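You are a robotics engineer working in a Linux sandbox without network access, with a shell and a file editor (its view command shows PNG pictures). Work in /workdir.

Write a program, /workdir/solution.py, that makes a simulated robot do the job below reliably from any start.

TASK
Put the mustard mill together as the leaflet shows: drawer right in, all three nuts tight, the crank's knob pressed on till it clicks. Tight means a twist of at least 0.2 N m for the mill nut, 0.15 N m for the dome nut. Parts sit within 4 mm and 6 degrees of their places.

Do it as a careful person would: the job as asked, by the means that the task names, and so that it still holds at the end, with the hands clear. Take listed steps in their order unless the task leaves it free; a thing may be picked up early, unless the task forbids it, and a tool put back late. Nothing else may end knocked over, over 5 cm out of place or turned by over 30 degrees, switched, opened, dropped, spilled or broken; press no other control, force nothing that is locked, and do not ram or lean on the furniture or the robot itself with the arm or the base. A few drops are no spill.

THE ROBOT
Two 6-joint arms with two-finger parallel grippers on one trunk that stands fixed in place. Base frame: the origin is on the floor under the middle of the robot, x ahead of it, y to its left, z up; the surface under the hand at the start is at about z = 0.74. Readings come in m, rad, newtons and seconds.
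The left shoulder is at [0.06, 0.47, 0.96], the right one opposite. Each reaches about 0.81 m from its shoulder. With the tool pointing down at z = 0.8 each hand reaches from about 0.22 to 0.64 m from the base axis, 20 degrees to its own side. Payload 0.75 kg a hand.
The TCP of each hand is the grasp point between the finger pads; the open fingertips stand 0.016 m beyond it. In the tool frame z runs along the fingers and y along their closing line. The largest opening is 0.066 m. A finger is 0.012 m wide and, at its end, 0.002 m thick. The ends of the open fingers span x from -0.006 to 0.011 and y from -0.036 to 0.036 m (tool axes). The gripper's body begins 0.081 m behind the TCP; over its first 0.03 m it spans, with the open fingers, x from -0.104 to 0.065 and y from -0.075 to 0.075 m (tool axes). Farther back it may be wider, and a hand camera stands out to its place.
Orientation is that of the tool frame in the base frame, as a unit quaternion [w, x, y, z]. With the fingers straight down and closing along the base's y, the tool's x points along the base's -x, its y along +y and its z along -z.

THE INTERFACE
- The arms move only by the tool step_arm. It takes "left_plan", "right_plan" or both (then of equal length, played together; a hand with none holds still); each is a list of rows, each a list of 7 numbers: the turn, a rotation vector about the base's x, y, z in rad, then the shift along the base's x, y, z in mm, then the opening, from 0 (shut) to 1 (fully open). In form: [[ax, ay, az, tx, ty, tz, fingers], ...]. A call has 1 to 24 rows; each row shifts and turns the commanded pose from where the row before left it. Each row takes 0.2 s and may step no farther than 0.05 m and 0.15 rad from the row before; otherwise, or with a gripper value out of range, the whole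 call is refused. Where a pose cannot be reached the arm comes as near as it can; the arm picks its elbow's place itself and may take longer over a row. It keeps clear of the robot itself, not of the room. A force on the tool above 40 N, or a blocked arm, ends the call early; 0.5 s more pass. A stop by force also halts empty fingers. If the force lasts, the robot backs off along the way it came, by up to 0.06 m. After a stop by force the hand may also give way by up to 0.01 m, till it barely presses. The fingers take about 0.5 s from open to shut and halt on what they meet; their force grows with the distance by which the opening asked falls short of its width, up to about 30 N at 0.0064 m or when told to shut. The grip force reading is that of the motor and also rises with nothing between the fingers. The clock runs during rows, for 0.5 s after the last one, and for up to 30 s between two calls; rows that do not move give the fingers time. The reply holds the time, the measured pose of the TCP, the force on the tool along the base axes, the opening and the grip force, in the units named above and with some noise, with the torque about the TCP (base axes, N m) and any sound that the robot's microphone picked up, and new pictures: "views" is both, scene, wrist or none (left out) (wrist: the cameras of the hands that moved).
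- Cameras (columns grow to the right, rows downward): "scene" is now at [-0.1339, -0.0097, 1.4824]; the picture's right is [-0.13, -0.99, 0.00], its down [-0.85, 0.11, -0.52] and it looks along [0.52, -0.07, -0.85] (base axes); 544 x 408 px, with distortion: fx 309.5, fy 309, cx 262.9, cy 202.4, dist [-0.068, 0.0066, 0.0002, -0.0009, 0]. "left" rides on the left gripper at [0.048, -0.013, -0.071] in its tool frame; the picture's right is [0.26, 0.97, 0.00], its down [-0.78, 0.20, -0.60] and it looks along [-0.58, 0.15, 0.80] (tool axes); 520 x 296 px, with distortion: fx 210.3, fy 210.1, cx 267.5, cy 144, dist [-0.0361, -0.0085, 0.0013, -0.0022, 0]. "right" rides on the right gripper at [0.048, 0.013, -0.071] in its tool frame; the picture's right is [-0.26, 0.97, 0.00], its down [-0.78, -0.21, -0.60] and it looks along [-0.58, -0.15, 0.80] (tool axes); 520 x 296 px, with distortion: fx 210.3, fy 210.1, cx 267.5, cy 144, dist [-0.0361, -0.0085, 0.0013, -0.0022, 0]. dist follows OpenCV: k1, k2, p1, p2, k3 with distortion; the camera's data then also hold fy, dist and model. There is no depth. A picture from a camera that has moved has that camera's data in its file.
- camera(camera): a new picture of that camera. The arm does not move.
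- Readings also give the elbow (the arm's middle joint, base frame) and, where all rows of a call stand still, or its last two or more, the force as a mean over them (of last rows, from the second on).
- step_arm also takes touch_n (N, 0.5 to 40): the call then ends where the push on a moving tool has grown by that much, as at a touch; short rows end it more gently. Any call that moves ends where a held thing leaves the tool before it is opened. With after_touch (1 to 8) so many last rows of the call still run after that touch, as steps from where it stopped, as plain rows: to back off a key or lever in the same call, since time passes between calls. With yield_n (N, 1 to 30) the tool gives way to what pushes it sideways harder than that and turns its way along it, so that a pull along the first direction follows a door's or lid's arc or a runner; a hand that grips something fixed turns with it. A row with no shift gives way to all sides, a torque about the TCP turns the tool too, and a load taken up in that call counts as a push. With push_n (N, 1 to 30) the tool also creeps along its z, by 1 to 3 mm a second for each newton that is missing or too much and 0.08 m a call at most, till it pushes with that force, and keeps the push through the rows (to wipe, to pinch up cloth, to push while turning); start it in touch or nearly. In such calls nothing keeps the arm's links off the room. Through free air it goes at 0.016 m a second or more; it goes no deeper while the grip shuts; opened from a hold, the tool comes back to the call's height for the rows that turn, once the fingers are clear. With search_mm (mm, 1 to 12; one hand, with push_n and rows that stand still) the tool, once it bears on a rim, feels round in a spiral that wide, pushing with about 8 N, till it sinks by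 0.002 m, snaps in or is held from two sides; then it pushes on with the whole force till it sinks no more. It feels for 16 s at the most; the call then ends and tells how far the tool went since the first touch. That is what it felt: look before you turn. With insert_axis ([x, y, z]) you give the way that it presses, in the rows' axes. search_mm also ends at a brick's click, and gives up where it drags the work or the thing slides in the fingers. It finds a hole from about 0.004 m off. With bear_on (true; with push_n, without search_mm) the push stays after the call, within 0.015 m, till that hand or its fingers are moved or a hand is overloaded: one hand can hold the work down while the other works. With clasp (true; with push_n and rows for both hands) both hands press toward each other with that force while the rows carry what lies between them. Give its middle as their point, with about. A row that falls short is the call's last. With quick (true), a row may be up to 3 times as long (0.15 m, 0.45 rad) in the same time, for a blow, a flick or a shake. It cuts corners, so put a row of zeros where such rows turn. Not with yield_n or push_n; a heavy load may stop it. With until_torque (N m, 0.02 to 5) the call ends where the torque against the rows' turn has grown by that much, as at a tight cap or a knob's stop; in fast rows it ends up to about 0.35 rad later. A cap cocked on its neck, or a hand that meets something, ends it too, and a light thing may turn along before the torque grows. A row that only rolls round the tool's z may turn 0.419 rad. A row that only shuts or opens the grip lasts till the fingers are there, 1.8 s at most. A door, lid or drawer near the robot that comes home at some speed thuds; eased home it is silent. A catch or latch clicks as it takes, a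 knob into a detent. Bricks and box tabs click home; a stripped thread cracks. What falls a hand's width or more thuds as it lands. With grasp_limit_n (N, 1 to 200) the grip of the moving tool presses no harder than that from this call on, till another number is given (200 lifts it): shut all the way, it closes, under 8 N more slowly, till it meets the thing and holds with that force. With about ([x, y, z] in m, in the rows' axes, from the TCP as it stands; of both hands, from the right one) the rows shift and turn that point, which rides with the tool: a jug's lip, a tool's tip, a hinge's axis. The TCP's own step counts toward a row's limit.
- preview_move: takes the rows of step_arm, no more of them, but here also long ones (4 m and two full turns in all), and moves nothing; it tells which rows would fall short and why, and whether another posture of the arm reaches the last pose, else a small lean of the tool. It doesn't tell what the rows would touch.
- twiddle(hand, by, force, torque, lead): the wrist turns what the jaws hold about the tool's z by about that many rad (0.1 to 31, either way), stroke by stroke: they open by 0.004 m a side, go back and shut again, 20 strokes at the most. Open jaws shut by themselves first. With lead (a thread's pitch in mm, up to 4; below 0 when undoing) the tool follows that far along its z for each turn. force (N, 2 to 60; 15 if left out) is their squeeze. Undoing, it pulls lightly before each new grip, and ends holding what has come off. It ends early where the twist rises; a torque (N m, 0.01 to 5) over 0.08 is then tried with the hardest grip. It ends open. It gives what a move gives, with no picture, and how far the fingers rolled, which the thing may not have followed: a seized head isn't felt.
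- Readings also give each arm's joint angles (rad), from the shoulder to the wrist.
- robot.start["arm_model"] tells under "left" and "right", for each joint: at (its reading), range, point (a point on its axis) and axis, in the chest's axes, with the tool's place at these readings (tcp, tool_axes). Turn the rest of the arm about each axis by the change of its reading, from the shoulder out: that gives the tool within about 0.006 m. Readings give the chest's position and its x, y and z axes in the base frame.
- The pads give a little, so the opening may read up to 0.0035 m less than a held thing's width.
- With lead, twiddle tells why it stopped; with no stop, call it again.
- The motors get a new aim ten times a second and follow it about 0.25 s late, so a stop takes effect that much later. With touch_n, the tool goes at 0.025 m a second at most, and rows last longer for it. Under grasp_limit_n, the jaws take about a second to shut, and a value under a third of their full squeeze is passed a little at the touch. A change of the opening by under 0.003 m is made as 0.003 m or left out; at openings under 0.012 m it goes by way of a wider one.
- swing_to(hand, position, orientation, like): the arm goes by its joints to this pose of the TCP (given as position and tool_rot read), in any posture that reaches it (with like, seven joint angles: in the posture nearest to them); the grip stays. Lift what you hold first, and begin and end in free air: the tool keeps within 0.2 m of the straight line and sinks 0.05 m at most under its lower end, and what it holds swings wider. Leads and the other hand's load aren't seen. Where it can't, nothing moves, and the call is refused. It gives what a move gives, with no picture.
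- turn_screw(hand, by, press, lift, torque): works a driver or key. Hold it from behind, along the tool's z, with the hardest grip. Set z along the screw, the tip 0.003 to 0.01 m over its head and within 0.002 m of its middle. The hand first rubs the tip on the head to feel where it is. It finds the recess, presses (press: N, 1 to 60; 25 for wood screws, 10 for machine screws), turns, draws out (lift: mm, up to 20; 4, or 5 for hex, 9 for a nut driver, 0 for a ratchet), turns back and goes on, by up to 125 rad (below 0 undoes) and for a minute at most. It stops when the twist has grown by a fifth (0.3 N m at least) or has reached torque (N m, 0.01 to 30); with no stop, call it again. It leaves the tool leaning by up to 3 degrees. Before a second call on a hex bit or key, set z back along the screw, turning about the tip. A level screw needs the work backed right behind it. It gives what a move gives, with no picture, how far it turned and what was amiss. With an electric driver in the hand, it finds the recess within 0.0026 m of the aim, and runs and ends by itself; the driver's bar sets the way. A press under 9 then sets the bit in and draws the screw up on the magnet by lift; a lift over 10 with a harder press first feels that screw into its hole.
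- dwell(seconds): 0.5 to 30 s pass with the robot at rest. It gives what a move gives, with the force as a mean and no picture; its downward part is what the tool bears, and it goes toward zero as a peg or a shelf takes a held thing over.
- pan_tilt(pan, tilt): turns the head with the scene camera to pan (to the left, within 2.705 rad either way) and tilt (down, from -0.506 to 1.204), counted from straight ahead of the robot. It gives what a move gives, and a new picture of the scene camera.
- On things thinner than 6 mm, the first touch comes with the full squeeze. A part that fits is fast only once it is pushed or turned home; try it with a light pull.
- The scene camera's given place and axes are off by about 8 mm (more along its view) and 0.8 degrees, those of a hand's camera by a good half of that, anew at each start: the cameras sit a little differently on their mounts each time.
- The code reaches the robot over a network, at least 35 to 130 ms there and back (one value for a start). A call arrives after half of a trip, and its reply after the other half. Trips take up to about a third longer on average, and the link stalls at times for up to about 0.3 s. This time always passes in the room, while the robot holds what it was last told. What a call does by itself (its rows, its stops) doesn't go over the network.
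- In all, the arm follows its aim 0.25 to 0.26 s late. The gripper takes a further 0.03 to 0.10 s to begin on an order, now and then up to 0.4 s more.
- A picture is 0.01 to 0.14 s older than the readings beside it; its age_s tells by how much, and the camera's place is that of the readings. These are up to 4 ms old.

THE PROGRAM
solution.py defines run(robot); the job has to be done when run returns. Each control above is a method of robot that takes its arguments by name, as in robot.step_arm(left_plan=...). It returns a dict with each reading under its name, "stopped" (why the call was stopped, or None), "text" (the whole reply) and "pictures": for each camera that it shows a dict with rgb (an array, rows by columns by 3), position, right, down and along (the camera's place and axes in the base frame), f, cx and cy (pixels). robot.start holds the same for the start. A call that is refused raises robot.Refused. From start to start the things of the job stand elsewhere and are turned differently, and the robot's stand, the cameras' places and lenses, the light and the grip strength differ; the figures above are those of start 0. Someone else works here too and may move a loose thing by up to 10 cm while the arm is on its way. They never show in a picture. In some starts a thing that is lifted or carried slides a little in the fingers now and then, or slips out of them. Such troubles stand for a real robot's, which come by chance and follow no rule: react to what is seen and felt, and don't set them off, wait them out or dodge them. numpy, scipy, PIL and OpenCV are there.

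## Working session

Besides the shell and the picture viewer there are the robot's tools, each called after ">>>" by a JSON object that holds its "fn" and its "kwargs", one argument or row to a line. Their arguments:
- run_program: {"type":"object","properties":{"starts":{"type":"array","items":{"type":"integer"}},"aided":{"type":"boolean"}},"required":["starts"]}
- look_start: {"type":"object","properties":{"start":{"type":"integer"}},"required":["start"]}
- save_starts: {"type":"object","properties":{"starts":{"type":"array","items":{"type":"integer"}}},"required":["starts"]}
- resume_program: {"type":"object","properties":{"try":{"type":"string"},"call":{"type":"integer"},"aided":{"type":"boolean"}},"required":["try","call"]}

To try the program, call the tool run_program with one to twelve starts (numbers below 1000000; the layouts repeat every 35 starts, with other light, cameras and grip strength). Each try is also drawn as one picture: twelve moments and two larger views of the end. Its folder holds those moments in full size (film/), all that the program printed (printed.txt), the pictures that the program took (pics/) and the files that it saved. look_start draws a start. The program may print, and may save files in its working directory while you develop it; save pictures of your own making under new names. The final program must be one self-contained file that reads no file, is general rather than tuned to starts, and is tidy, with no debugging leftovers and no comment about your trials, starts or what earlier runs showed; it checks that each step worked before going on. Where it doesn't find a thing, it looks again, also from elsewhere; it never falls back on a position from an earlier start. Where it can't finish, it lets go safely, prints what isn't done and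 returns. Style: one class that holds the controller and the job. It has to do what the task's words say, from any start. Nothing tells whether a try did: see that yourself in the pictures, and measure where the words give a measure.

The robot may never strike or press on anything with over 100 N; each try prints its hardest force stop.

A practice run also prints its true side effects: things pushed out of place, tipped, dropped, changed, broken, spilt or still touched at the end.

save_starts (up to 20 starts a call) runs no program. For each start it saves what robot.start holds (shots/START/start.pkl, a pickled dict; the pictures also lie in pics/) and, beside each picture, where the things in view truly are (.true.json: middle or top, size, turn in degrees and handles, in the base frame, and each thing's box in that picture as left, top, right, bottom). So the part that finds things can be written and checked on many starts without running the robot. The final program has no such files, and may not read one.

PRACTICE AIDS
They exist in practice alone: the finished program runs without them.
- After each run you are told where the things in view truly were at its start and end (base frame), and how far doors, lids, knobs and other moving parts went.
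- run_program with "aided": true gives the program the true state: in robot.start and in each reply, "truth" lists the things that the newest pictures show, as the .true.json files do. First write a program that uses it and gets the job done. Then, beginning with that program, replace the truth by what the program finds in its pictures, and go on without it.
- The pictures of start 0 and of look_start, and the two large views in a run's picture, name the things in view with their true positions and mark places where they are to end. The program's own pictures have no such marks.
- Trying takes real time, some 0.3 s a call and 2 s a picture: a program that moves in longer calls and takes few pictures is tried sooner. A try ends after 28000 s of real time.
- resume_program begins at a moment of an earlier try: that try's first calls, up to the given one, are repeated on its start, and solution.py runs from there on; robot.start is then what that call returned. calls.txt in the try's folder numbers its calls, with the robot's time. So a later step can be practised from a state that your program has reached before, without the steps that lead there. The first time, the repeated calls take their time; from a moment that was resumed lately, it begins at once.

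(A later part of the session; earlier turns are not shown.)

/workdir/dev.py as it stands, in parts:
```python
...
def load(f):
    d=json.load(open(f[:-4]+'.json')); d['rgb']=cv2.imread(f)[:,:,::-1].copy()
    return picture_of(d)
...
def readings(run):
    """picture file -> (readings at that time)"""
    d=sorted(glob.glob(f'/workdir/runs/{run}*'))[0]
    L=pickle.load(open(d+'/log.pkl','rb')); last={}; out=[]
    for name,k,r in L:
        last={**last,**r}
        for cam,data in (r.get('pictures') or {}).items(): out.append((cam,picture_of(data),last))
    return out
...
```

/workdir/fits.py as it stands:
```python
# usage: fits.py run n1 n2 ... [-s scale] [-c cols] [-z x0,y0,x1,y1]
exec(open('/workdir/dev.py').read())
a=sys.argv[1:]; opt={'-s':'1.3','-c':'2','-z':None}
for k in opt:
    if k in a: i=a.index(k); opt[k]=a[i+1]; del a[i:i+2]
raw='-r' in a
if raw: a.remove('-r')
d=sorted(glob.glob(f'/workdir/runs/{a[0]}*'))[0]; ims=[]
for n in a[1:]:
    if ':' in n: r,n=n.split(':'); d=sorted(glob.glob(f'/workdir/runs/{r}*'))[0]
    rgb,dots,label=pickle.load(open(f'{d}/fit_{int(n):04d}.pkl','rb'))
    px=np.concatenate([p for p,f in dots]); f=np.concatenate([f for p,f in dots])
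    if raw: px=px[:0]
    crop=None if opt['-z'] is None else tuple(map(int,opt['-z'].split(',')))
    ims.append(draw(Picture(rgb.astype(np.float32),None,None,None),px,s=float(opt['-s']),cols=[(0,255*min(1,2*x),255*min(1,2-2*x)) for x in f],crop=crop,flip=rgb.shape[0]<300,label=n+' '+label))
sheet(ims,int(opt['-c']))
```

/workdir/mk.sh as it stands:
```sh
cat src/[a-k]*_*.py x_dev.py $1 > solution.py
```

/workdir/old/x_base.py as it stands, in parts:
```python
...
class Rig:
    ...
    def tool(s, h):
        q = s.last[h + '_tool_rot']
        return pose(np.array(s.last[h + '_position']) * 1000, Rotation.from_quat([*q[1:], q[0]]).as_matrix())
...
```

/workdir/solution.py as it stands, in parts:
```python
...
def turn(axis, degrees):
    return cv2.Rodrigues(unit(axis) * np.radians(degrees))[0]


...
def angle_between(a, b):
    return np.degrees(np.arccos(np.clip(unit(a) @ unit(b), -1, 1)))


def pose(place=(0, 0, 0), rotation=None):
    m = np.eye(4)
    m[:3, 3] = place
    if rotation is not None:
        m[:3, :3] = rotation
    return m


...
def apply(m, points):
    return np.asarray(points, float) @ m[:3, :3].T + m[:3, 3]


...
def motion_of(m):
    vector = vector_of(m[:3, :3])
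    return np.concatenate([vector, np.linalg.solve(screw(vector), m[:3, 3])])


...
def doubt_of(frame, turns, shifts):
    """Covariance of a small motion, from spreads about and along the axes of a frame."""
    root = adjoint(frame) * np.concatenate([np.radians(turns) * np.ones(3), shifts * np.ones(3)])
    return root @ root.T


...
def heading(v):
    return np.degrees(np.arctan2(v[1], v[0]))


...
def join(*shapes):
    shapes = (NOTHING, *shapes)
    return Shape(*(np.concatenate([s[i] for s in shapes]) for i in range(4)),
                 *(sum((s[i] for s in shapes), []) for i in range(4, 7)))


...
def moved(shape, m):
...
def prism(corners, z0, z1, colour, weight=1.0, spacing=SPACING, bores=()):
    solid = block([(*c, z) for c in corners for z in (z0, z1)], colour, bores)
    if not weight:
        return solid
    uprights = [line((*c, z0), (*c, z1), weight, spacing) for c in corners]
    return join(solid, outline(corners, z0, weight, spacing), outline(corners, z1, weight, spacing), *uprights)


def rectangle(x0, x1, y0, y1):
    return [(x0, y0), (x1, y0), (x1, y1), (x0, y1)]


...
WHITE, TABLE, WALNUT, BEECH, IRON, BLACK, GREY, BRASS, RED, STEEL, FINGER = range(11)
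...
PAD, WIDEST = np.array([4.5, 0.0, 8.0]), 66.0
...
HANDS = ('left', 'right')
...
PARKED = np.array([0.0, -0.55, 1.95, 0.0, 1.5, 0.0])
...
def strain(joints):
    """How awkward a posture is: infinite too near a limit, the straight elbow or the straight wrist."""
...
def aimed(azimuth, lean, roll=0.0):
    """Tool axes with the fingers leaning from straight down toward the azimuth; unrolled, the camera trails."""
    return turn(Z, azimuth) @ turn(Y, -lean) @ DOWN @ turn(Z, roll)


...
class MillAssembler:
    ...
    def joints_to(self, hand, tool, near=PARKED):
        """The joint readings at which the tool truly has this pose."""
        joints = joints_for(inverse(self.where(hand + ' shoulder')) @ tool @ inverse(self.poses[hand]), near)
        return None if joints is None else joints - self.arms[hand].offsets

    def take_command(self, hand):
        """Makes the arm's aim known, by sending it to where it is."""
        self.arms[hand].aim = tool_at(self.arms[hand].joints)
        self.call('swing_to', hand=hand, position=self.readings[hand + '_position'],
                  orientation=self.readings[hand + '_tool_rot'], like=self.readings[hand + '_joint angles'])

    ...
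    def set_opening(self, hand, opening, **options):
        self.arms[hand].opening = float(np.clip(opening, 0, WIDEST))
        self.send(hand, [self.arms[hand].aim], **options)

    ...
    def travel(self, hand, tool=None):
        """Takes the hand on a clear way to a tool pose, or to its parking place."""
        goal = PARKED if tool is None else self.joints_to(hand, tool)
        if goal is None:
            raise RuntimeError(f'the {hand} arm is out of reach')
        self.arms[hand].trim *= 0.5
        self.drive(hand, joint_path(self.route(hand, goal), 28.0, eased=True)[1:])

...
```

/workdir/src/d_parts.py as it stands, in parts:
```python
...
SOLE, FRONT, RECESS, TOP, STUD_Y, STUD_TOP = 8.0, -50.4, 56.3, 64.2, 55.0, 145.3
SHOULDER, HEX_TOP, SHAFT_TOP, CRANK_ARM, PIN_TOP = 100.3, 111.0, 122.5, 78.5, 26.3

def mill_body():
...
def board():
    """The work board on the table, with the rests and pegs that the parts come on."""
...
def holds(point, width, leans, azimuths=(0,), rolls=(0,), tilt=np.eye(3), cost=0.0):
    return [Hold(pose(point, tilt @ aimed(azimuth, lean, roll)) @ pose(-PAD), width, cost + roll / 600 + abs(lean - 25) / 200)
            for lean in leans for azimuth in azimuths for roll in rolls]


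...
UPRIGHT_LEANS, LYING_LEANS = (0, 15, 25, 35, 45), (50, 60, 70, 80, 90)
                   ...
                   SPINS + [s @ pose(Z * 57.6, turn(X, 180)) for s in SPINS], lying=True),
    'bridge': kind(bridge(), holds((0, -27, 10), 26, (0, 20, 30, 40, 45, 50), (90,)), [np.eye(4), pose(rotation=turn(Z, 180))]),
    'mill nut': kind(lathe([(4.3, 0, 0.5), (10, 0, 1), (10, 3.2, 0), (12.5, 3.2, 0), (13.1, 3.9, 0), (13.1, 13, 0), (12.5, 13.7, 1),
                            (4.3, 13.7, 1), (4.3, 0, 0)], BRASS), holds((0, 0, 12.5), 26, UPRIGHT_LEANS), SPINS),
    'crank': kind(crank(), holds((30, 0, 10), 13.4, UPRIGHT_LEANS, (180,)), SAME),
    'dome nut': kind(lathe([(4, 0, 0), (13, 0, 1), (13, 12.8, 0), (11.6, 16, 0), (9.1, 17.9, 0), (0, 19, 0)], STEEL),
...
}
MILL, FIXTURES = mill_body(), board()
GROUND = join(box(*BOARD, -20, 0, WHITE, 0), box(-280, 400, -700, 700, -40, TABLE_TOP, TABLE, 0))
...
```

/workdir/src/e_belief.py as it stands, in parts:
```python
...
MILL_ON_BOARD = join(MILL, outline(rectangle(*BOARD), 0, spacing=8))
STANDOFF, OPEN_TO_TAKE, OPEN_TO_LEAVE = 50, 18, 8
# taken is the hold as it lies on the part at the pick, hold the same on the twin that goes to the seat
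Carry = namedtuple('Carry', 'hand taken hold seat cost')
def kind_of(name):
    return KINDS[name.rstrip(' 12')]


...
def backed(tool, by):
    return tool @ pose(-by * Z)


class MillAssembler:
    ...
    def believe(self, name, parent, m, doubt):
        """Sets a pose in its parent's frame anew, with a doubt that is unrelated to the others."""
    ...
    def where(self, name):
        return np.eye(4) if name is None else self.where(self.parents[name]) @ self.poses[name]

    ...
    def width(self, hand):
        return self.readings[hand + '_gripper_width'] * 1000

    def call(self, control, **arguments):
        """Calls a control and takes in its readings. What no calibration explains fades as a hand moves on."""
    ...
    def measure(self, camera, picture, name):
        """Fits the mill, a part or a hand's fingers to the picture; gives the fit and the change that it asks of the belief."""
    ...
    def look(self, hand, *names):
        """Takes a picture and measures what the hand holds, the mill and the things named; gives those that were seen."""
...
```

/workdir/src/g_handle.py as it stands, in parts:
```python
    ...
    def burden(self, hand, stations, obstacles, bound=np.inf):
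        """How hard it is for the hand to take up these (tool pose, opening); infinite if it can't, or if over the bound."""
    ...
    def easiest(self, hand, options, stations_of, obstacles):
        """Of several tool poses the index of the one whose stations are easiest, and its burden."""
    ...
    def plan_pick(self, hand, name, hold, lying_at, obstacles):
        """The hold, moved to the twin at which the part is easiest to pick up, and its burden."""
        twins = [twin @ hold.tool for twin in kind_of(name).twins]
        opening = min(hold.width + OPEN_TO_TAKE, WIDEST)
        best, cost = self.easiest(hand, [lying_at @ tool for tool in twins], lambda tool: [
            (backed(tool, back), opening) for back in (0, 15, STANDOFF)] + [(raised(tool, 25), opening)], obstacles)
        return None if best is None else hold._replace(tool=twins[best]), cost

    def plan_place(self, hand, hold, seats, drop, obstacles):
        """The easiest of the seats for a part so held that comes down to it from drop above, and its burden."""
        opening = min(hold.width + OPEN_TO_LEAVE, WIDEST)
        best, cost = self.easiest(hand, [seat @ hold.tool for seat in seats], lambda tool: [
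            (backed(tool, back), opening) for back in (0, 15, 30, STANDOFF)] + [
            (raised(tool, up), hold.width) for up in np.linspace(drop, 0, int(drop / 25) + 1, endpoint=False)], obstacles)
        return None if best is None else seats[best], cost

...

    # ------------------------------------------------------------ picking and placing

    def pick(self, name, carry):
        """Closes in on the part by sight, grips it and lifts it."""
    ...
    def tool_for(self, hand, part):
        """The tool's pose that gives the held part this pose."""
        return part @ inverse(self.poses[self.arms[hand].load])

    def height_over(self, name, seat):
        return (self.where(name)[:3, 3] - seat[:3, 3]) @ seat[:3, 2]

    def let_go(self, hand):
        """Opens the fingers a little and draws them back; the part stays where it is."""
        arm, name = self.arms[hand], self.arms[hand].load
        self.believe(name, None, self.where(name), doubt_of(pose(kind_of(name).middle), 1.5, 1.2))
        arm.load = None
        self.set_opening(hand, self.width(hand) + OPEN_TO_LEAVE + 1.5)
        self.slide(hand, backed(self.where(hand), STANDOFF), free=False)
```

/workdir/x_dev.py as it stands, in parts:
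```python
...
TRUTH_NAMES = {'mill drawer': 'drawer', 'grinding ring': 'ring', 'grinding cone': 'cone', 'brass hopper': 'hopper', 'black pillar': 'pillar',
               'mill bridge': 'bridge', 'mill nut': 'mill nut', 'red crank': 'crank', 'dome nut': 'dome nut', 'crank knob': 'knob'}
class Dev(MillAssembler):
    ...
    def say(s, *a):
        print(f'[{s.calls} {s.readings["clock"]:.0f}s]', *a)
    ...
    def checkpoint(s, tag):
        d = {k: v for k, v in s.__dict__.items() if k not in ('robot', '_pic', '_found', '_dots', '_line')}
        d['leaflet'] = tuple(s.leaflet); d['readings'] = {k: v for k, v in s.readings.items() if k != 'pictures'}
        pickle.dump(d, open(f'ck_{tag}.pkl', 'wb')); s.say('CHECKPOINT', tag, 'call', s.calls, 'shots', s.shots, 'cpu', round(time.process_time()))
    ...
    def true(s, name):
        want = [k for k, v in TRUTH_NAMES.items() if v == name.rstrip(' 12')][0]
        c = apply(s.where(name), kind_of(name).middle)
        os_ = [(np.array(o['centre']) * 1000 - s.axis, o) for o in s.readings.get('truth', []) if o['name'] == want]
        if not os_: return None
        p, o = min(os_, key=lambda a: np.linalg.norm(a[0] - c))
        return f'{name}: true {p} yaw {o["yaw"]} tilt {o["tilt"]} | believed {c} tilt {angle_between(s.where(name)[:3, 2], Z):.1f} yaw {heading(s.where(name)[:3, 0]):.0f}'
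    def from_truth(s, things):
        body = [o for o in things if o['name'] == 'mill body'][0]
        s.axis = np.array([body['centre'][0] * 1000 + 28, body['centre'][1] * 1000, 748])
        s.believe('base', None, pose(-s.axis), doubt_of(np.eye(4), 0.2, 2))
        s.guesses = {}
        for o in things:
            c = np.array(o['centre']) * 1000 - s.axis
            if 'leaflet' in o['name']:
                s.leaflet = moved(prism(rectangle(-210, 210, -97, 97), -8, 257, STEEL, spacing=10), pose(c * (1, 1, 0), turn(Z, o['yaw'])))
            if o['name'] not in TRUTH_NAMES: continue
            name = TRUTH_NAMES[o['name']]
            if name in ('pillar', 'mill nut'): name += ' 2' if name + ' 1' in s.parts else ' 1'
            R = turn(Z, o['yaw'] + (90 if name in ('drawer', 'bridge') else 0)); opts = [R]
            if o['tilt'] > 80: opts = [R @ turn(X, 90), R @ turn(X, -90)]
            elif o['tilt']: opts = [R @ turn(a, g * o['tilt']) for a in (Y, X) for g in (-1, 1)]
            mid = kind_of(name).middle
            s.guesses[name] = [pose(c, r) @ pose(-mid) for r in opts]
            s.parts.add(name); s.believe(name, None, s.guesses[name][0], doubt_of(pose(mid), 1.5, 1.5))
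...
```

```bash
cd /workdir && cat runs/018_start4/printed.txt | cut -c1-220 | sed -n 17,62p; ls runs/018_start4 runs/018_start4/film
```

```text
[19 47s] look l left 0.91/147 0.2mm 0.2d; mill 0.69/126 3.6mm 0.4d; drawer 0.76/208 1.8mm 1.5d
[20 49s]   drive l 5 miss [ 0.6 -1.5  1.7] q [  1.9  -5.1   2.5  11.2  -8.  -12.2] side [ 1  1 -1  1 -1 -1] F [-3.8  6.2  5.9]
[21 50s]   drive l 1 miss [0.6 0.1 1. ] q [ 1.2 -2.  -1.7 -5.7  1.6  5.9] side [-1  1 -1 -1  1  1] F [-3.   7.4  3.2]
[22 50s] look l left 0.81/147 0.2mm 0.1d; mill 0.77/91 1.4mm 0.5d; drawer 0.73/225 0.4mm 0.2d
[23 51s]   drive l 3 miss [-0.6  0.2 -0.5] q [-1.9  1.3  0.9  1.4  2.5  2.7] side [ 1  1 -1  1 -1 -1] F [-3.3  6.6  5.5]
[24 52s]   drive l 1 miss [ 0.  -1.2  0.1] q [-1.4  1.3 -2.   3.5  0.2 -2.4] side [ 1  1 -1  1 -1 -1] F [-3.6  6.   5.4]
[25 52s]   drive l 1 miss [ 0.3 -0.4 -0. ] q [-0.9  1.9 -2.3  0.6  2.7 -9.1] side [ 1 -1  1  1 -1 -1] F [ 3.2 -9.3 -7. ]
[27 55s]   drive l 5 miss [ 1.   3.3 -1.6] q [ 7.8 -1.3  5.7 -3.6 -6.8 -0.2] side [ 1 -1  1 -1  1  1] F [ 3.5 -8.2 -8.4]
[28 55s] look l drawer 0.71/178 0.4mm 0.4d; mill 0.80/126 0.9mm 0.4d
[28 55s] width 16.8 in hand [-0.   0.6  0.1 -0.1  0.2 -0.6]
[30 63s]   drive l 31 miss [-0.2  0.8 -1.4] q [ 1.5  1.4 -0.5 -7.6  0.3  9.5] side [ 1  1 -1  1 -1 -1] F [-4.5 11.2  4. ]
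[31 63s] look l drawer 0.65/178 1.3mm 0.7d; mill 0.84/180 1.4mm 1.1d
[32 64s]   drive l 1 miss [-0.2 -0.  -0.6] q [-0.1  1.3 -1.1 -1.5  0.5 -5.4] side [ 1  1 -1 -1 -1  1] F [-5.5 13.8  4.1]
[33 65s]   drive l 1 miss [-0.2 -1.   0.1] q [-0.6  2.4 -6.4 -4.7  2.7  4.8] side [ 1 -1 -1 -1 -1  1] F [-1.4  0.4 -6.4]
[34 66s]   drive l 1 miss [ 0.4 -0.   0.3] q [ 0.7 -0.1 -0.9 -0.5  0.   7.6] side [ 1 -1  1 -1 -1  1] F [  3.6 -10.8  -7. ]
[35 66s] look l drawer 0.69/178 0.4mm 0.5d; mill 0.79/188 0.8mm 0.2d
[36 67s]   drive l 1 miss [2.4 0.7 0.4] q [ 3.6 -0.6  2.3  8.1 -4.1 -5.4] side [-1  1  1  1 -1 -1] F [ 0.9 -2.1  3.7]
[37 68s]   drive l 1 miss [-0.2 -0.6 -0.4] q [-0.1 -0.2  2.2  2.  -5.4 -2. ] side [-1  1  1  1 -1 -1] F [ 1.5 -2.3  3.6]
[38 68s]   drive l 1 miss [ 0.1  0.2 -0.5] q [-0.9  3.3 -3.8  1.2  5.6 -1.6] side [ 1 -1  1  1 -1 -1] F [  5.3 -15.4  -7.3]
[39 69s]   drive l 1 miss [ 0.2 -0.4  1.2] q [ 0.8 -2.1 -1.4 -4.1 -0.2 -1.8] side [ 1 -1 -1  1 -1 -1] F [-0.3  0.  -6.9]
[40 69s] look l drawer 0.67/177 0.8mm 0.8d; mill 0.79/175 0.8mm 0.3d
[40 69s] drawer: true [-118.   -1.   32.] yaw -89.0 tilt 1 | believed [-118.3   -0.3   30.6] tilt 0.9 yaw 0
[41 71s]   drive l 3 miss [-2.4  0.  -1.2] q [-3.1 -2.1  7.5 -0.  -3.4  1.5] side [ 1  1 -1 -1 -1  1] F [-6.2 14.3  3.8]
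[41 71s] -80 [-132.8   -0.     8.9]
[42 73s]   drive l 7 miss [-2.1  0.8  0.2] q [-2.3 -4.7  6.7 -3.8  3.3 -2.2] side [ 1  1 -1 -1  1  1] F [-8.7 15.3  2.1]
[42 73s] -40 [-92.6   0.9  10.3]
[43 74s]   drive l 6 miss [2.1 1.1 0.4] q [ 5.5 -1.6 -0.1 -7.3 -3.9  6.2] side [ 1  1 -1 -1  1  1] F [-10.5  17.5   4. ]
[43 74s] -10 [-58.5   1.    8.9]
[44 75s]   drive l 1 miss [1.7 0.7 0.4] q [ 1.5  3.6 -6.7  4.3  4.9  5.5] side [ 1  1 -1  1  1  1] F [-12.1  18.2   5.5]
[44 75s] -3 [-51.6   0.8   9. ]
[45 76s]   drive l 1 miss [-4.1 -0.9  0.6] q [-7.8 -3.   3.9  2.   9.5 -5.2] side [ 1  1 -1 -1  1  1] F [-18.5  25.    8.6]
[45 76s] 3 [-51.5  -0.7   9.1]
[47 79s]   drive l 9 miss [3.  0.7 2. ] q [ 2.6  1.7 -6.3  8.7  4.   1.5] side [-1 -1  1  1  1 -1] F [  9.9 -17.5  -5.4]
[48 79s] look l left 0.90/146 0.1mm 0.1d; mill 0.72/229 0.3mm 0.2d; drawer 0.70/160 2.8mm 3.0d
[48 79s] drawer: true [-24.  -1.  30.] yaw -90.0 tilt 0 | believed [-23.8  -1.2  29.5] tilt 3.2 yaw -0
[48 79s] CHECKPOINT drawer call 48 shots 11 cpu 4
[48 79s] plan ring right cost 3.8 pick az 26 lean 50 place az 15 lean 50 0.2s
[50 88s]   drive l 33 miss [-0.   0.2  1. ] q [-3.1 -0.1 -3.2  4.7  2.4 -2.9] side [ 1 -1  1 -1  1  1] F [ 6.5 -3.2  4.4]
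[52 94s]   drive r 26 miss [ 1.8 -1.2  1. ] q [-1.9 -1.6 -1.8 14.8 -1.8 -9.9] side [ 1  1  1  1 -1 -1] F [2.6 1.6 2.7]
[53 94s] look r right 0.90/145 0.1mm 0.1d; mill 0.70/222 2.1mm 0.2d; ring 0.73/192 3.1mm 0.1d
[54 96s]   drive r 5 miss [-2.1 -1.5 -2.5] q [ 2.2  4.2  5.1 -1.2 -2.   3.3] side [-1  1 -1 -1 -1  1] F [-4.3 -3.4  5.6]
[55 97s]   drive r 1 miss [ 0.3 -0.4  1.1] q [ -4.8  -5.1   1.9 -10.6   5.6   6.8] side [-1 -1 -1  1  1 -1] F [-2.6 -1.4 -6.3]
[56 97s] look r right 0.92/145 0.1mm 0.1d; mill 0.70/200 1.4mm 0.2d; ring 0.72/221 0.4mm 0.4d
[57 98s]   drive r 3 miss [-0.6  1.   0.3] q [ 5.   1.6  0.1  4.6 -7.  -1. ] side [-1  1 -1 -1 -1  1] F [-5.  -4.1  5.9]
[58 99s]   drive r 1 miss [-0.3  0.2  0.1] q [ 0.5 -1.5 -0.4  2.4  4.  -6.4] side [-1  1 -1 -1 -1  1] F [-4.8 -3.7  5.7]
[60 102s]   drive r 5 miss [ 0.4 -0.5 -2.9] q [-3.3  6.4 -5.4  4.1 10.6  3.2] side [-1 -1  1  1  1 -1] F [  4.3   6.5 -10.3]
runs/018_start4:
calls.txt
ck_begin.pkl
ck_drawer.pkl
film
film.png
fit_0006.pkl
fit_0008.pkl
fit_0012.pkl
fit_0014.pkl
fit_0019.pkl
fit_0022.pkl
fit_0028.pkl
fit_0031.pkl
fit_0035.pkl
fit_0040.pkl
fit_0048.pkl
fit_0053.pkl
fit_0056.pkl
fit_0061.pkl
pics
printed.txt
solution.py

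runs/018_start4/film:
00_0s.png
01_5s.png
02_22s.png
03_30s.png
04_43s.png
05_49s.png
06_63s.png
07_68s.png
08_84s.png
09_91s.png
10_102s.png
11_105s.png
```

View /workdir/runs/018_start4/film.png

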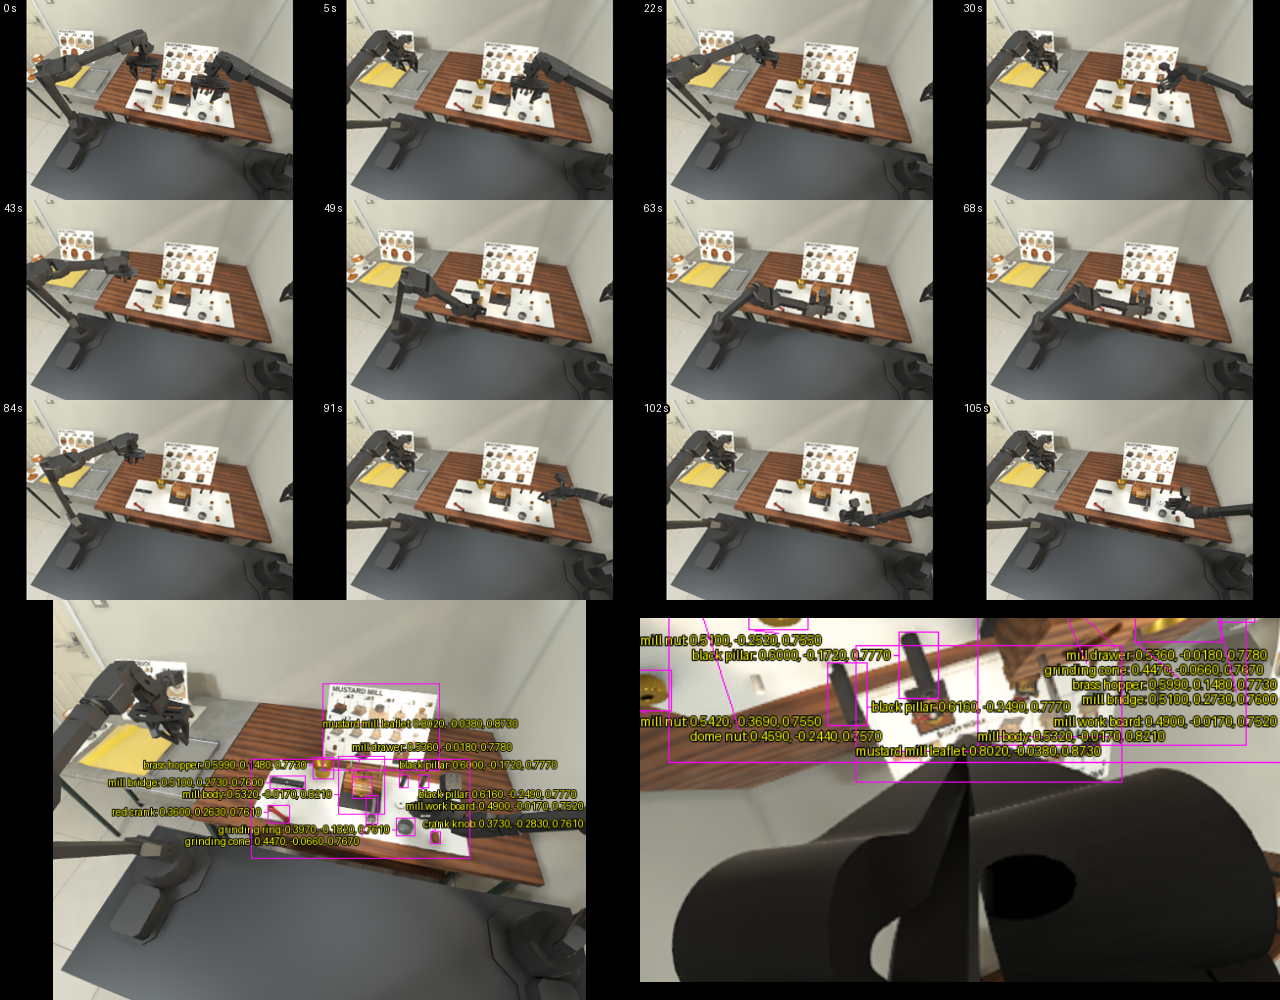

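```bash
cd /workdir && python3 fits.py 018_start4 40 48 56 61 -s 1.2 && cat runs/018_start4/calls.txt | tail -5 | cut -c1-300
```

```text
58 98.8 s step_arm
59 100.3 s step_arm
60 101.9 s step_arm
61 102.0 s camera
62 104.7 s step_arm
```

View /workdir/pics/m.png

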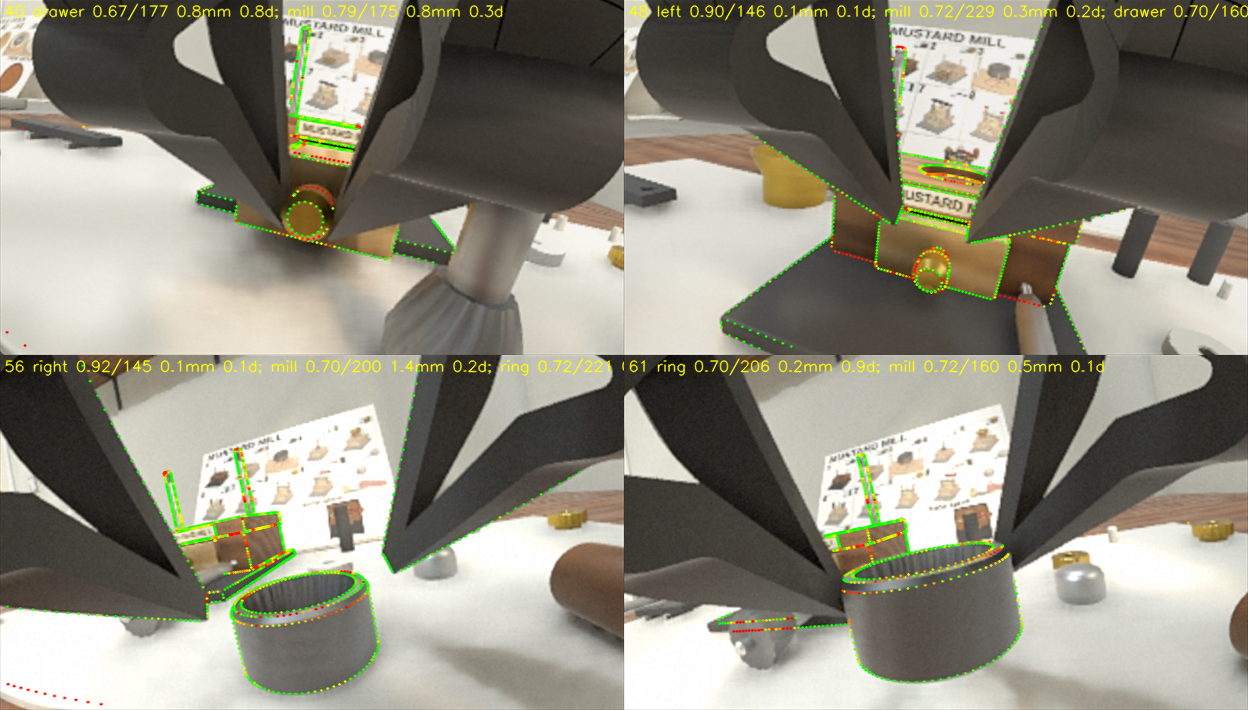

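```bash
cd /workdir && python3 - <<'EOF'
import re
p='src/d_parts.py'; t=open(p).read()
t=t.replace("""holds((0, -27, 10), 26, (0, 20, 30, 40, 45, 50), (90,))""","""holds((0, 0, 9), 26, (0, 20, 30, 40, 45, 50), (90,))""")
t=t.replace("""holds((30, 0, 10), 13.4, UPRIGHT_LEANS, (180,))""","""holds((0, 0, 10), 26.2, UPRIGHT_LEANS, (0, 45, -45, 135, -135, 180))""")
t=t.replace("""MILL, FIXTURES = mill_body(), board()""","""
# A part goes to one of its seats against the way; gates are the distances from the seat at which it can catch.
Step = namedtuple('Step', 'seats way gates')


def over_studs(z):
    return [pose((0, side * STUD_Y, z)) for side in (1, -1)]


STEPS = {
    'drawer': Step([pose((FRONT, 0, SOLE + 1.5))], -X, (85,)),
    'ring': Step([pose(RECESS * Z)], Z, (TOP - RECESS,)),
    'cone': Step([pose(CONE_Z * Z)], Z, (32, 6)),
    'hopper': Step([pose(TOP * Z)], Z, (108, 17.5)),
    'pillar': Step(over_studs(TOP), Z, (STUD_TOP - TOP,)),
    'bridge': Step([pose(BRIDGE_Z * Z)], Z, (51, 28.5, STUD_TOP - BRIDGE_Z)),
    'mill nut': Step(over_studs(NUT_Z), Z, (STUD_TOP - NUT_Z,)),
    'crank': Step([pose((0, 0, CONE_Z + SHOULDER), turn(Z, a)) for a in range(-180, 180, 15)], Z, (22, HEX_TOP - SHOULDER)),
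    'dome nut': Step([pose((CONE_Z + SHOULDER + 10) * Z)], Z, (SHAFT_TOP - SHOULDER - 10,)),
    'knob': Step([pose((0, -CRANK_ARM, CONE_Z + SHOULDER + 10))], Z, (PIN_TOP - 10,)),
}
MILL, FIXTURES = mill_body(), board()""")
t=t.replace("""SHOULDER, HEX_TOP,""","""CONE_Z, BRIDGE_Z, NUT_Z = RECESS - 6, TOP + 57.6, TOP + 67.2
SHOULDER, HEX_TOP,""",1)
open(p,'w').write(t)

p='src/g_handle.py'; t=open(p).read()
a=t.index("    def plan_place"); b=t.index("    # ------------------------------------------------------------ picking")
t=t[:a]+'''    def plan_place(self, hand, hold, seats, step, obstacles):
        """The easiest of the seats for a part so held, and its burden."""
        opening, far = min(hold.width + OPEN_TO_LEAVE, WIDEST), step.gates[0] + HOVER
        best, cost = self.easiest(hand, [seat @ hold.tool for seat in seats], lambda tool: [
            (backed(tool, back), opening) for back in (0, 15, 30, STANDOFF)] + [
            (pose(out * step.way) @ tool, hold.width) for out in np.linspace(far, 0, int(far / 25) + 1, endpoint=False)], obstacles)
        return None if best is None else seats[best], cost

    def plan_carry(self, name, step, lying_at=None, without=()):
        """The best hand and hold to bring a part to one of the step's seats, or None."""
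        kind_, best = kind_of(name), None
        lying_at = self.where(name) if lying_at is None else lying_at
        obstacles = self.obstacles(but=[name, *without])
        for hand, hold in itertools.product(HANDS, kind_.holds):
            seat, cost = self.plan_place(hand, hold, [s @ twin for s in step.seats for twin in kind_.twins[:24]], step, obstacles)
            if seat is None or best and cost + hold.cost >= best.cost:
                continue
            taken, more = self.plan_pick(hand, name, hold, lying_at, obstacles)
            if taken and (not best or cost + more + hold.cost < best.cost):
                best = Carry(hand, taken, hold, seat, cost + more + hold.cost)
        return best

'''+t[b:]
a=t.index("    def height_over"); b=t.index("    def let_go")
t=t[:a]+'''    def offset(self, name, seat):
        return self.where(name)[:3, 3] - seat[:3, 3]

    def pass_gate(self, name, seat, way, gate, before):
        """Brings the held part past a gate; where it catches, it backs off and tries the likeliest place beside."""
        hand = self.parents[name]
        spots = np.array([a * Y + b * np.cross(Y, way) for a, b in itertools.product(np.arange(-4, 4.1, 0.5), repeat=2)])
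        odds = np.exp(-(spots ** 2).sum(1) / 4.5)
        takes = np.linalg.norm(spots[:, None] - spots, axis=2) < 1.3
        depth = max(gate - 6, 0)
        for _ in range(12):
            aside = spots[np.argmax(takes @ odds)]
            for out in (min(gate + 7, before), min(gate + 3, before)):
                self.look(hand)
                self.slide(hand, self.tool_for(hand, pose(out * way + aside) @ seat), 5, free=before > gate + 20)
            self.slide(hand, self.tool_for(hand, pose(depth * way + aside) @ seat), 3, free=False)
            offset = self.offset(name, seat)
            if offset @ way < (gate + depth) / 2:
                return
            odds *= 1 - 0.85 * (np.linalg.norm(np.cross(spots - offset, way), axis=1) < 1.3)
            self.slide(hand, self.tool_for(hand, pose(min(gate + 9, before) * way + aside) @ seat), 5, free=False)
        raise RuntimeError(f'the {name} does not go in')

'''+t[b:]
open(p,'w').write(t)
p='src/e_belief.py'; t=open(p).read()
t=t.replace("STANDOFF, OPEN_TO_TAKE, OPEN_TO_LEAVE = 50, 18, 8","STANDOFF, HOVER, OPEN_TO_TAKE, OPEN_TO_LEAVE = 50, 16, 18, 8")
open(p,'w').write(t)

p='x_dev.py'; t=open(p).read()
a=t.index("    def from_truth")
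t=t[:a]+'''    def take_truth(s, name, o):
        c = np.array(o['centre']) * 1000 - s.axis
        R = turn(Z, o['yaw'] + (90 if name in ('drawer', 'bridge') else 0)); opts = [R]
        if o['tilt'] > 70: opts = [R @ turn(X, o['tilt']), R @ turn(X, -o['tilt'])]
        elif o['tilt']: opts = [R @ turn(a, g * o['tilt']) for a in (Y, X) for g in (-1, 1)]
        mid = kind_of(name).middle
        s.guesses[name] = [pose(c, r) @ pose(-mid) for r in opts]
        s.parts.add(name); s.believe(name, None, s.guesses[name][0], doubt_of(pose(mid), 1.5, 1.5))
    def from_truth(s, things):
        body = [o for o in things if o['name'] == 'mill body'][0]
        s.axis = np.array([body['centre'][0] * 1000 + 28, body['centre'][1] * 1000, 748])
        s.believe('base', None, pose(-s.axis), doubt_of(np.eye(4), 0.2, 2))
        s.guesses = {}
        for o in things:
            c = np.array(o['centre']) * 1000 - s.axis
            if 'leaflet' in o['name']:
                s.leaflet = moved(prism(rectangle(-210, 210, -97, 97), -8, 257, STEEL, spacing=10), pose(c * (1, 1, 0), turn(Z, o['yaw'])))
            if o['name'] not in TRUTH_NAMES: continue
            name = TRUTH_NAMES[o['name']]
            if name in ('pillar', 'mill nut'): name += ' 2' if name + ' 1' in s.parts else ' 1'
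            s.take_truth(name, o)
    def refind(s, name):
        for h in HANDS:
            if not s.arms[h].load: s.travel(h)
        s.call('camera', camera='scene')
        things = [(np.array(o['centre']) * 1000 - s.axis, o) for o in s.readings['truth'] if o['name'] in TRUTH_NAMES]
        for n in sorted(s.parts - set(s.fitted)):
            if s.parents[n] is not None: continue
            c = apply(s.where(n), kind_of(n).middle)
            cand = [(np.linalg.norm(p - c), o) for p, o in things if TRUTH_NAMES[o['name']] == n.rstrip(' 12')]
            if cand:
                d, o = min(cand, key=lambda a: a[0])
                if d > 4 or n == name: s.say('refind', n, f'moved {d:.0f}', o['yaw'], o['tilt']); s.take_truth(n, o)
    def sort_out(s, name):
        if len(s.guesses[name]) < 2: return
        mid = kind_of(name).middle; c = apply(s.where(name), mid); hand = 'left' if c[1] > 0 else 'right'
        opts = [backed(pose(c, aimed(az, lean)), 70) for az in range(0, 360, 15) for lean in (15, 30)]
        i, cost = s.easiest(hand, opts, lambda t: [(t, 66)], s.obstacles())
        s.arms[hand].opening = WIDEST; s.travel(hand, opts[i]); s.look(hand); p = s._pic; sc = []
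        for g in s.guesses[name]:
            s.believe(name, None, g, doubt_of(pose(mid), 1.5, 1.5)); sc.append(s.measure(hand, p, name)[0].match)
        s.say('sort out', name, np.array(sc) * 100)
        s.guesses[name] = [s.guesses[name][int(np.argmax(sc))]]
        s.believe(name, None, s.guesses[name][0], doubt_of(pose(mid), 1.5, 1.5)); s.look(hand, name)
    def begin(s):
        s.from_truth(s.robot.start['truth'])
        for h in HANDS: s.take_command(h)
        for h in HANDS: s.travel(h)
        for h in HANDS:
            sg = 1 if h == 'left' else -1
            for at, az, lean in (((-120, sg * 120, 190), -sg * 45, 15), ((-130, sg * 40, 130), -sg * 20, 30)):
                if strain(s.joints_to(h, pose(at, aimed(az, lean)))) < 99:
                    s.travel(h, pose(at, aimed(az, lean))); s.look(h)
            s.travel(h)
    def step_of(s, name):
        st = STEPS[name.rstrip(' 12')]
        twin = [n for n in s.fitted if n != name and n.rstrip(' 12') == name.rstrip(' 12')]
        if twin: st = st._replace(seats=[m for m in st.seats if np.linalg.norm(s.offset(twin[0], m)) > 40])
        return st
    def fetch(s, name, step=None):
        step = step or s.step_of(name)
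        for attempt in range(3):
            s.sort_out(name)
            t = time.process_time(); c = s.plan_carry(name, step)
            if c is None: raise RuntimeError('no plan ' + name)
            T = c.seat @ c.hold.tool; P = s.where(name) @ c.taken.tool
            s.say('plan', name, c.hand, f'cost {c.cost:.1f} pick az {heading(P[:3, 2]):.0f} lean {angle_between(P[:3, 2], -Z):.0f} place az {heading(T[:3, 2]):.0f} lean {angle_between(T[:3, 2], -Z):.0f}', f'{time.process_time() - t:.1f}s')
            for h in HANDS:
                if h != c.hand and np.abs(s.arms[h].joints - PARKED).max() > .2: s.travel(h)
            try:
                s.pick(name, c)
                s.say('width', s.width(c.hand), 'in hand', s.in_hand(name, c))
                s.travel(c.hand, s.tool_for(c.hand, pose((step.gates[0] + HOVER) * step.way) @ c.seat))
                s.look(c.hand); s.say('in hand', s.in_hand(name, c))
                return c
            except RuntimeError as e:
                s.say('TROUBLE', e); a = s.arms[c.hand]
                if a.load: s.believe(name, None, s.where(name), np.eye(6)); a.load = None
                s.set_opening(c.hand, 66); s.slide(c.hand, backed(s.where(c.hand), 30), free=False); s.refind(name)
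        raise RuntimeError('no luck')
    def in_hand(s, name, c):
        return motion_of(pose(-PAD) @ s.poses[name] @ c.hold.tool @ pose(PAD)) * (57, 57, 57, 1, 1, 1)
    def slide(s, hand, tool, *a, **k):
        super().slide(hand, tool, *a, **k)
        n = s.arms[hand].load
        if n and s.loud: s.say('   at', s.where(n)[:3, 3], 'miss', s.where(n)[:3, 3] - (tool @ s.poses[n])[:3, 3], f'tilt {angle_between(s.where(n)[:3, 2], Z):.1f} yaw {heading(s.where(n)[:3, 0]):.1f}', 'F', np.array(s.readings[hand + '_force']))
    def put(s, name):
        step = s.step_of(name); c = s.fetch(name, step); before = 999
        for gate in step.gates:
            s.pass_gate(name, c.seat, step.way, gate, before); before = gate - 1; s.say('PASSED', gate)
        for out in (2, -2): s.slide(c.hand, s.tool_for(c.hand, pose(out * step.way) @ c.seat), free=False)
        s.leave(c, name)
    def leave(s, c, name):
        s.let_go(c.hand); s.look(c.hand, name); s.fitted.append(name); s.say(s.true(name)); s.checkpoint(name.replace(' ', ''))
'''
open(p,'w').write(t)
EOF
cat > e5.py <<'EOF'
def run(robot):
    s = Dev(robot); s.loud = 1
    try:
        s.begin(); s.checkpoint('begin')
        for name in ('drawer', 'ring', 'cone', 'hopper', 'pillar 1', 'pillar 2', 'bridge'):
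            s.put(name)
    except Exception: traceback.print_exc(file=__import__('sys').stdout, limit=-2)
EOF
sh mk.sh e5.py; cat dev.py | head -30
cat > t_plan.py <<'EOF'
import sys,pickle,time
exec(open('/workdir/solution.py').read())
class R: pass
for k in range(35):
    r=R(); r.start=pickle.load(open(f'shots/{k}/start.pkl','rb'))
    import glob,json
    f=glob.glob(f'shots/{k}/pics/*scene.true.json')[0]; T=json.load(open(f)); T=T if isinstance(T,list) else T['things']
    s=Dev(r); s.from_truth(T); out=[]
    for name in ('drawer', 'ring', 'cone', 'hopper', 'pillar 1', 'pillar 2', 'bridge','mill nut 1','mill nut 2','crank','dome nut','knob'):
        if name not in s.parts: out.append(name[:4]+':??'); continue
        st=s.step_of(name); c=s.plan_carry(name,st)
        out.append(f'{name[:2]}:'+(f'{c.hand[0]}{c.cost:.0f}/{angle_between(c.hold.tool[:3,2],-Z):.0f}' if c else 'NONE'))
        m=c.seat if c else st.seats[0]
        if name=='crank': m=STEPS['crank'].seats[6]
        s.believe(name,None,m,np.eye(6)); s.fitted.append(name)
    print(k,s.axis[:2],' '.join(out),flush=True)
EOF
time python3 t_plan.py
```

```text
import glob,json,pickle,os,sys,time
for _f in sorted(glob.glob('/workdir/src/[a-d]*_*.py')): exec(compile(open(_f).read(),_f,'exec'))
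np.set_printoptions(precision=2, suppress=True, linewidth=200)
def load(f):
    d=json.load(open(f[:-4]+'.json')); d['rgb']=cv2.imread(f)[:,:,::-1].copy()
    return picture_of(d)
def pic(run,n,h): return load(glob.glob(f'/workdir/runs/{run}*/pics/{n:03d}_{h}.png')[0])
def draw(p,px,s=3,cols=None,crop=None,gamma=0.75,flip=False,extra=None,label=None):
    im=(255*(p.rgb[:,:,::-1]/255)**gamma).astype(np.uint8)
    H,W=im.shape[:2]
    x0,y0,x1,y1=crop if crop is not None else (0,0,W,H)
    M=np.array([[s,0,(-x0+.5)*s-.5],[0,s,(-y0+.5)*s-.5]],float)
    im=cv2.warpAffine(im,M,(int((x1-x0)*s),int((y1-y0)*s)),flags=cv2.INTER_CUBIC)
    def dots(px,cols,c0):
        for i,q in enumerate(px):
            u=(M@[*q,1])*16
            if abs(u).max()<1e6: cv2.circle(im,(int(u[0]),int(u[1])),int(16*max(.8,s/5)),c0 if cols is None else tuple(map(int,cols[i])),-1,cv2.LINE_AA,4)
    dots(px,cols,(0,255,0))
    if extra is not None: dots(extra,None,(255,0,255))
    if flip: im=cv2.rotate(im,cv2.ROTATE_180)
    if label: cv2.putText(im,label,(4,16),0,0.5,(0,255,255),1,cv2.LINE_AA)
    return im
def sheet(ims,cols,out='/workdir/pics/m.png'):
    H=max(i.shape[0] for i in ims);W=max(i.shape[1] for i in ims)
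    ims=[cv2.copyMakeBorder(i,0,H-i.shape[0],0,W-i.shape[1],0) for i in ims]
    while len(ims)%cols: ims.append(np.zeros_like(ims[0]))
    cv2.imwrite(out,np.vstack([np.hstack(ims[i:i+cols]) for i in range(0,len(ims),cols)]))
def readings(run):
    """picture file -> (readings at that time)"""
    d=sorted(glob.glob(f'/workdir/runs/{run}*'))[0]
0 [510. -67.] dr:NONE ri:r4/35 co:r0/25 ho:l1/39 pi:r2/15 pi:NONE br:NONE mi:r4/0 mi:r5/45 cr:NONE do:r5/25 kn:r2/90
1 [560. -17.] dr:NONE ri:r4/50 co:r1/45 ho:l1/39 pi:r3/45 pi:NONE br:NONE mi:r6/35 mi:r6/45 cr:NONE do:r5/45 kn:r2/90
2 [ 510. -117.] dr:r1/20 ri:r4/35 co:r0/15 ho:r1/39 pi:r2/15 pi:NONE br:NONE mi:r3/0 mi:r4/15 cr:r4/35 do:r4/15 kn:r2/90
3 [510. -67.] dr:NONE ri:r4/35 co:r0/25 ho:l1/39 pi:r2/15 pi:NONE br:NONE mi:r4/0 mi:r5/45 cr:NONE do:r5/25 kn:r2/60
4 [560. -17.] dr:NONE ri:r4/50 co:r1/45 ho:l1/39 pi:r2/45 pi:NONE br:NONE mi:r5/25 mi:r6/45 cr:NONE do:r5/45 kn:r2/90
5 [560. -17.] dr:r2/30 ri:r4/50 co:r1/45 ho:l1/39 pi:r2/45 pi:NONE br:NONE mi:r5/25 mi:r6/45 cr:NONE do:r5/45 kn:r2/90
6 [ 460. -117.] dr:NONE ri:r4/50 co:r0/15 ho:l1/39 pi:r6/80 pi:NONE br:l4/50 mi:r3/0 mi:r4/0 cr:l4/45 do:r3/0 kn:r2/80
7 [510. -17.] dr:NONE ri:r4/35 co:r1/25 ho:l1/29 pi:r2/25 pi:NONE br:l3/45 mi:r4/15 mi:r5/45 cr:NONE do:r5/45 kn:r2/90
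8 [560. -17.] dr:l2/40 ri:r4/50 co:r1/45 ho:l1/39 pi:r2/45 pi:NONE br:NONE mi:r5/25 mi:r6/45 cr:NONE do:r5/45 kn:r2/90
9 [560. -17.] dr:l2/40 ri:r4/50 co:r1/45 ho:l1/39 pi:r3/45 pi:NONE br:NONE mi:r5/25 mi:r6/45 cr:NONE do:r5/45 kn:r3/90
10 [560. -17.] dr:NONE ri:r4/50 co:r1/45 ho:l1/39 pi:r2/45 pi:NONE br:NONE mi:r5/25 mi:r6/45 cr:NONE do:r5/45 kn:r2/90
11 [ 510. -117.] dr:NONE ri:r3/35 co:r0/15 ho:NONE pi:r2/35 pi:NONE br:NONE mi:r3/0 mi:r4/15 cr:NONE do:r4/15 kn:r2/90
12 [ 510. -117.] dr:r4/0 ri:r3/35 co:r0/15 ho:NONE pi:r2/15 pi:NONE br:NONE mi:r3/0 mi:r4/15 cr:NONE do:r4/15 kn:r2/90
13 [510. -67.] dr:r2/20 ri:r4/35 co:r0/25 ho:l1/39 pi:r2/25 pi:NONE br:NONE mi:r4/0 mi:r5/45 cr:l4/45 do:r5/25 kn:r2/90
14 [560. -17.] dr:NONE ri:r4/50 co:r1/45 ho:l1/39 pi:r2/45 pi:NONE br:NONE mi:r5/45 mi:r6/45 cr:NONE do:r5/45 kn:r4/50
15 [560. -17.] dr:NONE ri:r4/50 co:r1/45 ho:l1/39 pi:r2/45 pi:NONE br:NONE mi:r5/45 mi:r6/45 cr:l2/45 do:r5/45 kn:r4/50
16 [ 510. -167.] dr:NONE ri:r4/35 co:r0/15 ho:NONE pi:r2/15 pi:NONE br:NONE mi:r3/0 mi:r4/15 cr:NONE do:r4/0 kn:r2/80
17 [560. -17.] dr:l2/40 ri:r4/45 co:r1/45 ho:l1/39 pi:r3/45 pi:NONE br:NONE mi:r5/25 mi:r6/45 cr:NONE do:r5/45 kn:r2/90
18 [560. -17.] dr:l2/40 ri:r4/50 co:r1/45 ho:l1/39 pi:r2/45 pi:NONE br:NONE mi:r5/45 mi:r6/45 cr:l2/45 do:r5/45 kn:r2/90
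19 [560. -17.] dr:l3/30 ri:r4/50 co:r1/45 ho:l1/39 pi:r2/45 pi:NONE br:NONE mi:r5/25 mi:r6/45 cr:NONE do:r5/45 kn:r2/90
20 [ 410. -167.] dr:NONE ri:r4/35 co:r0/0 ho:r1/29 pi:r2/0 pi:r2/0 br:r3/40 mi:r3/0 mi:r3/0 cr:l5/45 do:r3/0 kn:r3/50
21 [560. -17.] dr:NONE ri:r4/50 co:r1/45 ho:l1/39 pi:NONE pi:r3/45 br:NONE mi:r6/25 mi:r6/45 cr:NONE do:r5/45 kn:r3/90
22 [560. -17.] dr:l2/40 ri:r4/50 co:r1/45 ho:l1/39 pi:r3/45 pi:NONE br:NONE mi:r5/25 mi:r6/45 cr:NONE do:r5/45 kn:r2/90
23 [560. -17.] dr:NONE ri:r4/50 co:r1/45 ho:l1/39 pi:r3/45 pi:NONE br:NONE mi:r5/25 mi:r6/45 cr:NONE do:r5/45 kn:r4/50
24 [510. -67.] dr:NONE ri:r4/35 co:r0/25 ho:l1/39 pi:r2/35 pi:NONE br:NONE mi:r4/0 mi:r5/45 cr:NONE do:r5/25 kn:r2/90
25 [560. -17.] dr:l2/30 ri:l4/50 co:r1/45 ho:l1/39 pi:r2/45 pi:NONE br:NONE mi:r5/45 mi:r6/45 cr:NONE do:r5/45 kn:r2/90
26 [560. -67.] dr:NONE ri:r4/35 co:r1/35 ho:NONE pi:r2/35 pi:NONE br:NONE mi:r4/15 mi:r5/45 cr:NONE do:r5/45 kn:r4/90
27 [560. -17.] dr:NONE ri:r4/50 co:r1/45 ho:l1/39 pi:r3/45 pi:NONE br:NONE mi:r5/25 mi:r6/45 cr:NONE do:r5/45 kn:r2/90
28 [560. -17.] dr:NONE ri:r4/50 co:r1/45 ho:l1/39 pi:r2/45 pi:NONE br:NONE mi:r5/25 mi:r6/45 cr:l3/45 do:r5/45 kn:r2/90
29 [560. -67.] dr:NONE ri:r4/50 co:r1/35 ho:NONE pi:r2/35 pi:NONE br:NONE mi:r5/15 mi:r5/45 cr:NONE do:r5/45 kn:r1/25
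30 [560. -17.] dr:NONE ri:r4/50 co:r1/45 ho:l1/39 pi:r3/45 pi:NONE br:NONE mi:r5/25 mi:r6/45 cr:l2/45 do:r5/45 kn:r2/90
31 [ 510. -167.] dr:r3/0 ri:r4/45 co:r0/15 ho:r1/29 pi:r2/15 pi:NONE br:NONE mi:r3/0 mi:r4/15 cr:r6/25 do:r4/0 kn:r3/90
32 [460. -17.] dr:l2/20 ri:r4/35 co:r0/25 ho:l1/29 pi:r2/45 pi:NONE br:l2/40 mi:r4/0 mi:r5/35 cr:NONE do:r5/25 kn:r2/90
33 [560. -17.] dr:NONE ri:r4/50 co:r1/45 ho:l1/39 pi:r3/45 pi:NONE br:NONE mi:r5/45 mi:r6/45 cr:NONE do:r5/45 kn:r2/90
34 [560. -17.] dr:NONE ri:r4/50 co:r1/45 ho:l1/39 pi:r2/45 pi:NONE br:NONE mi:r5/25 mi:r6/45 cr:NONE do:r5/45 kn:r2/90
real	2m32.135s
user	2m32.095s
sys	0m0.128s
```

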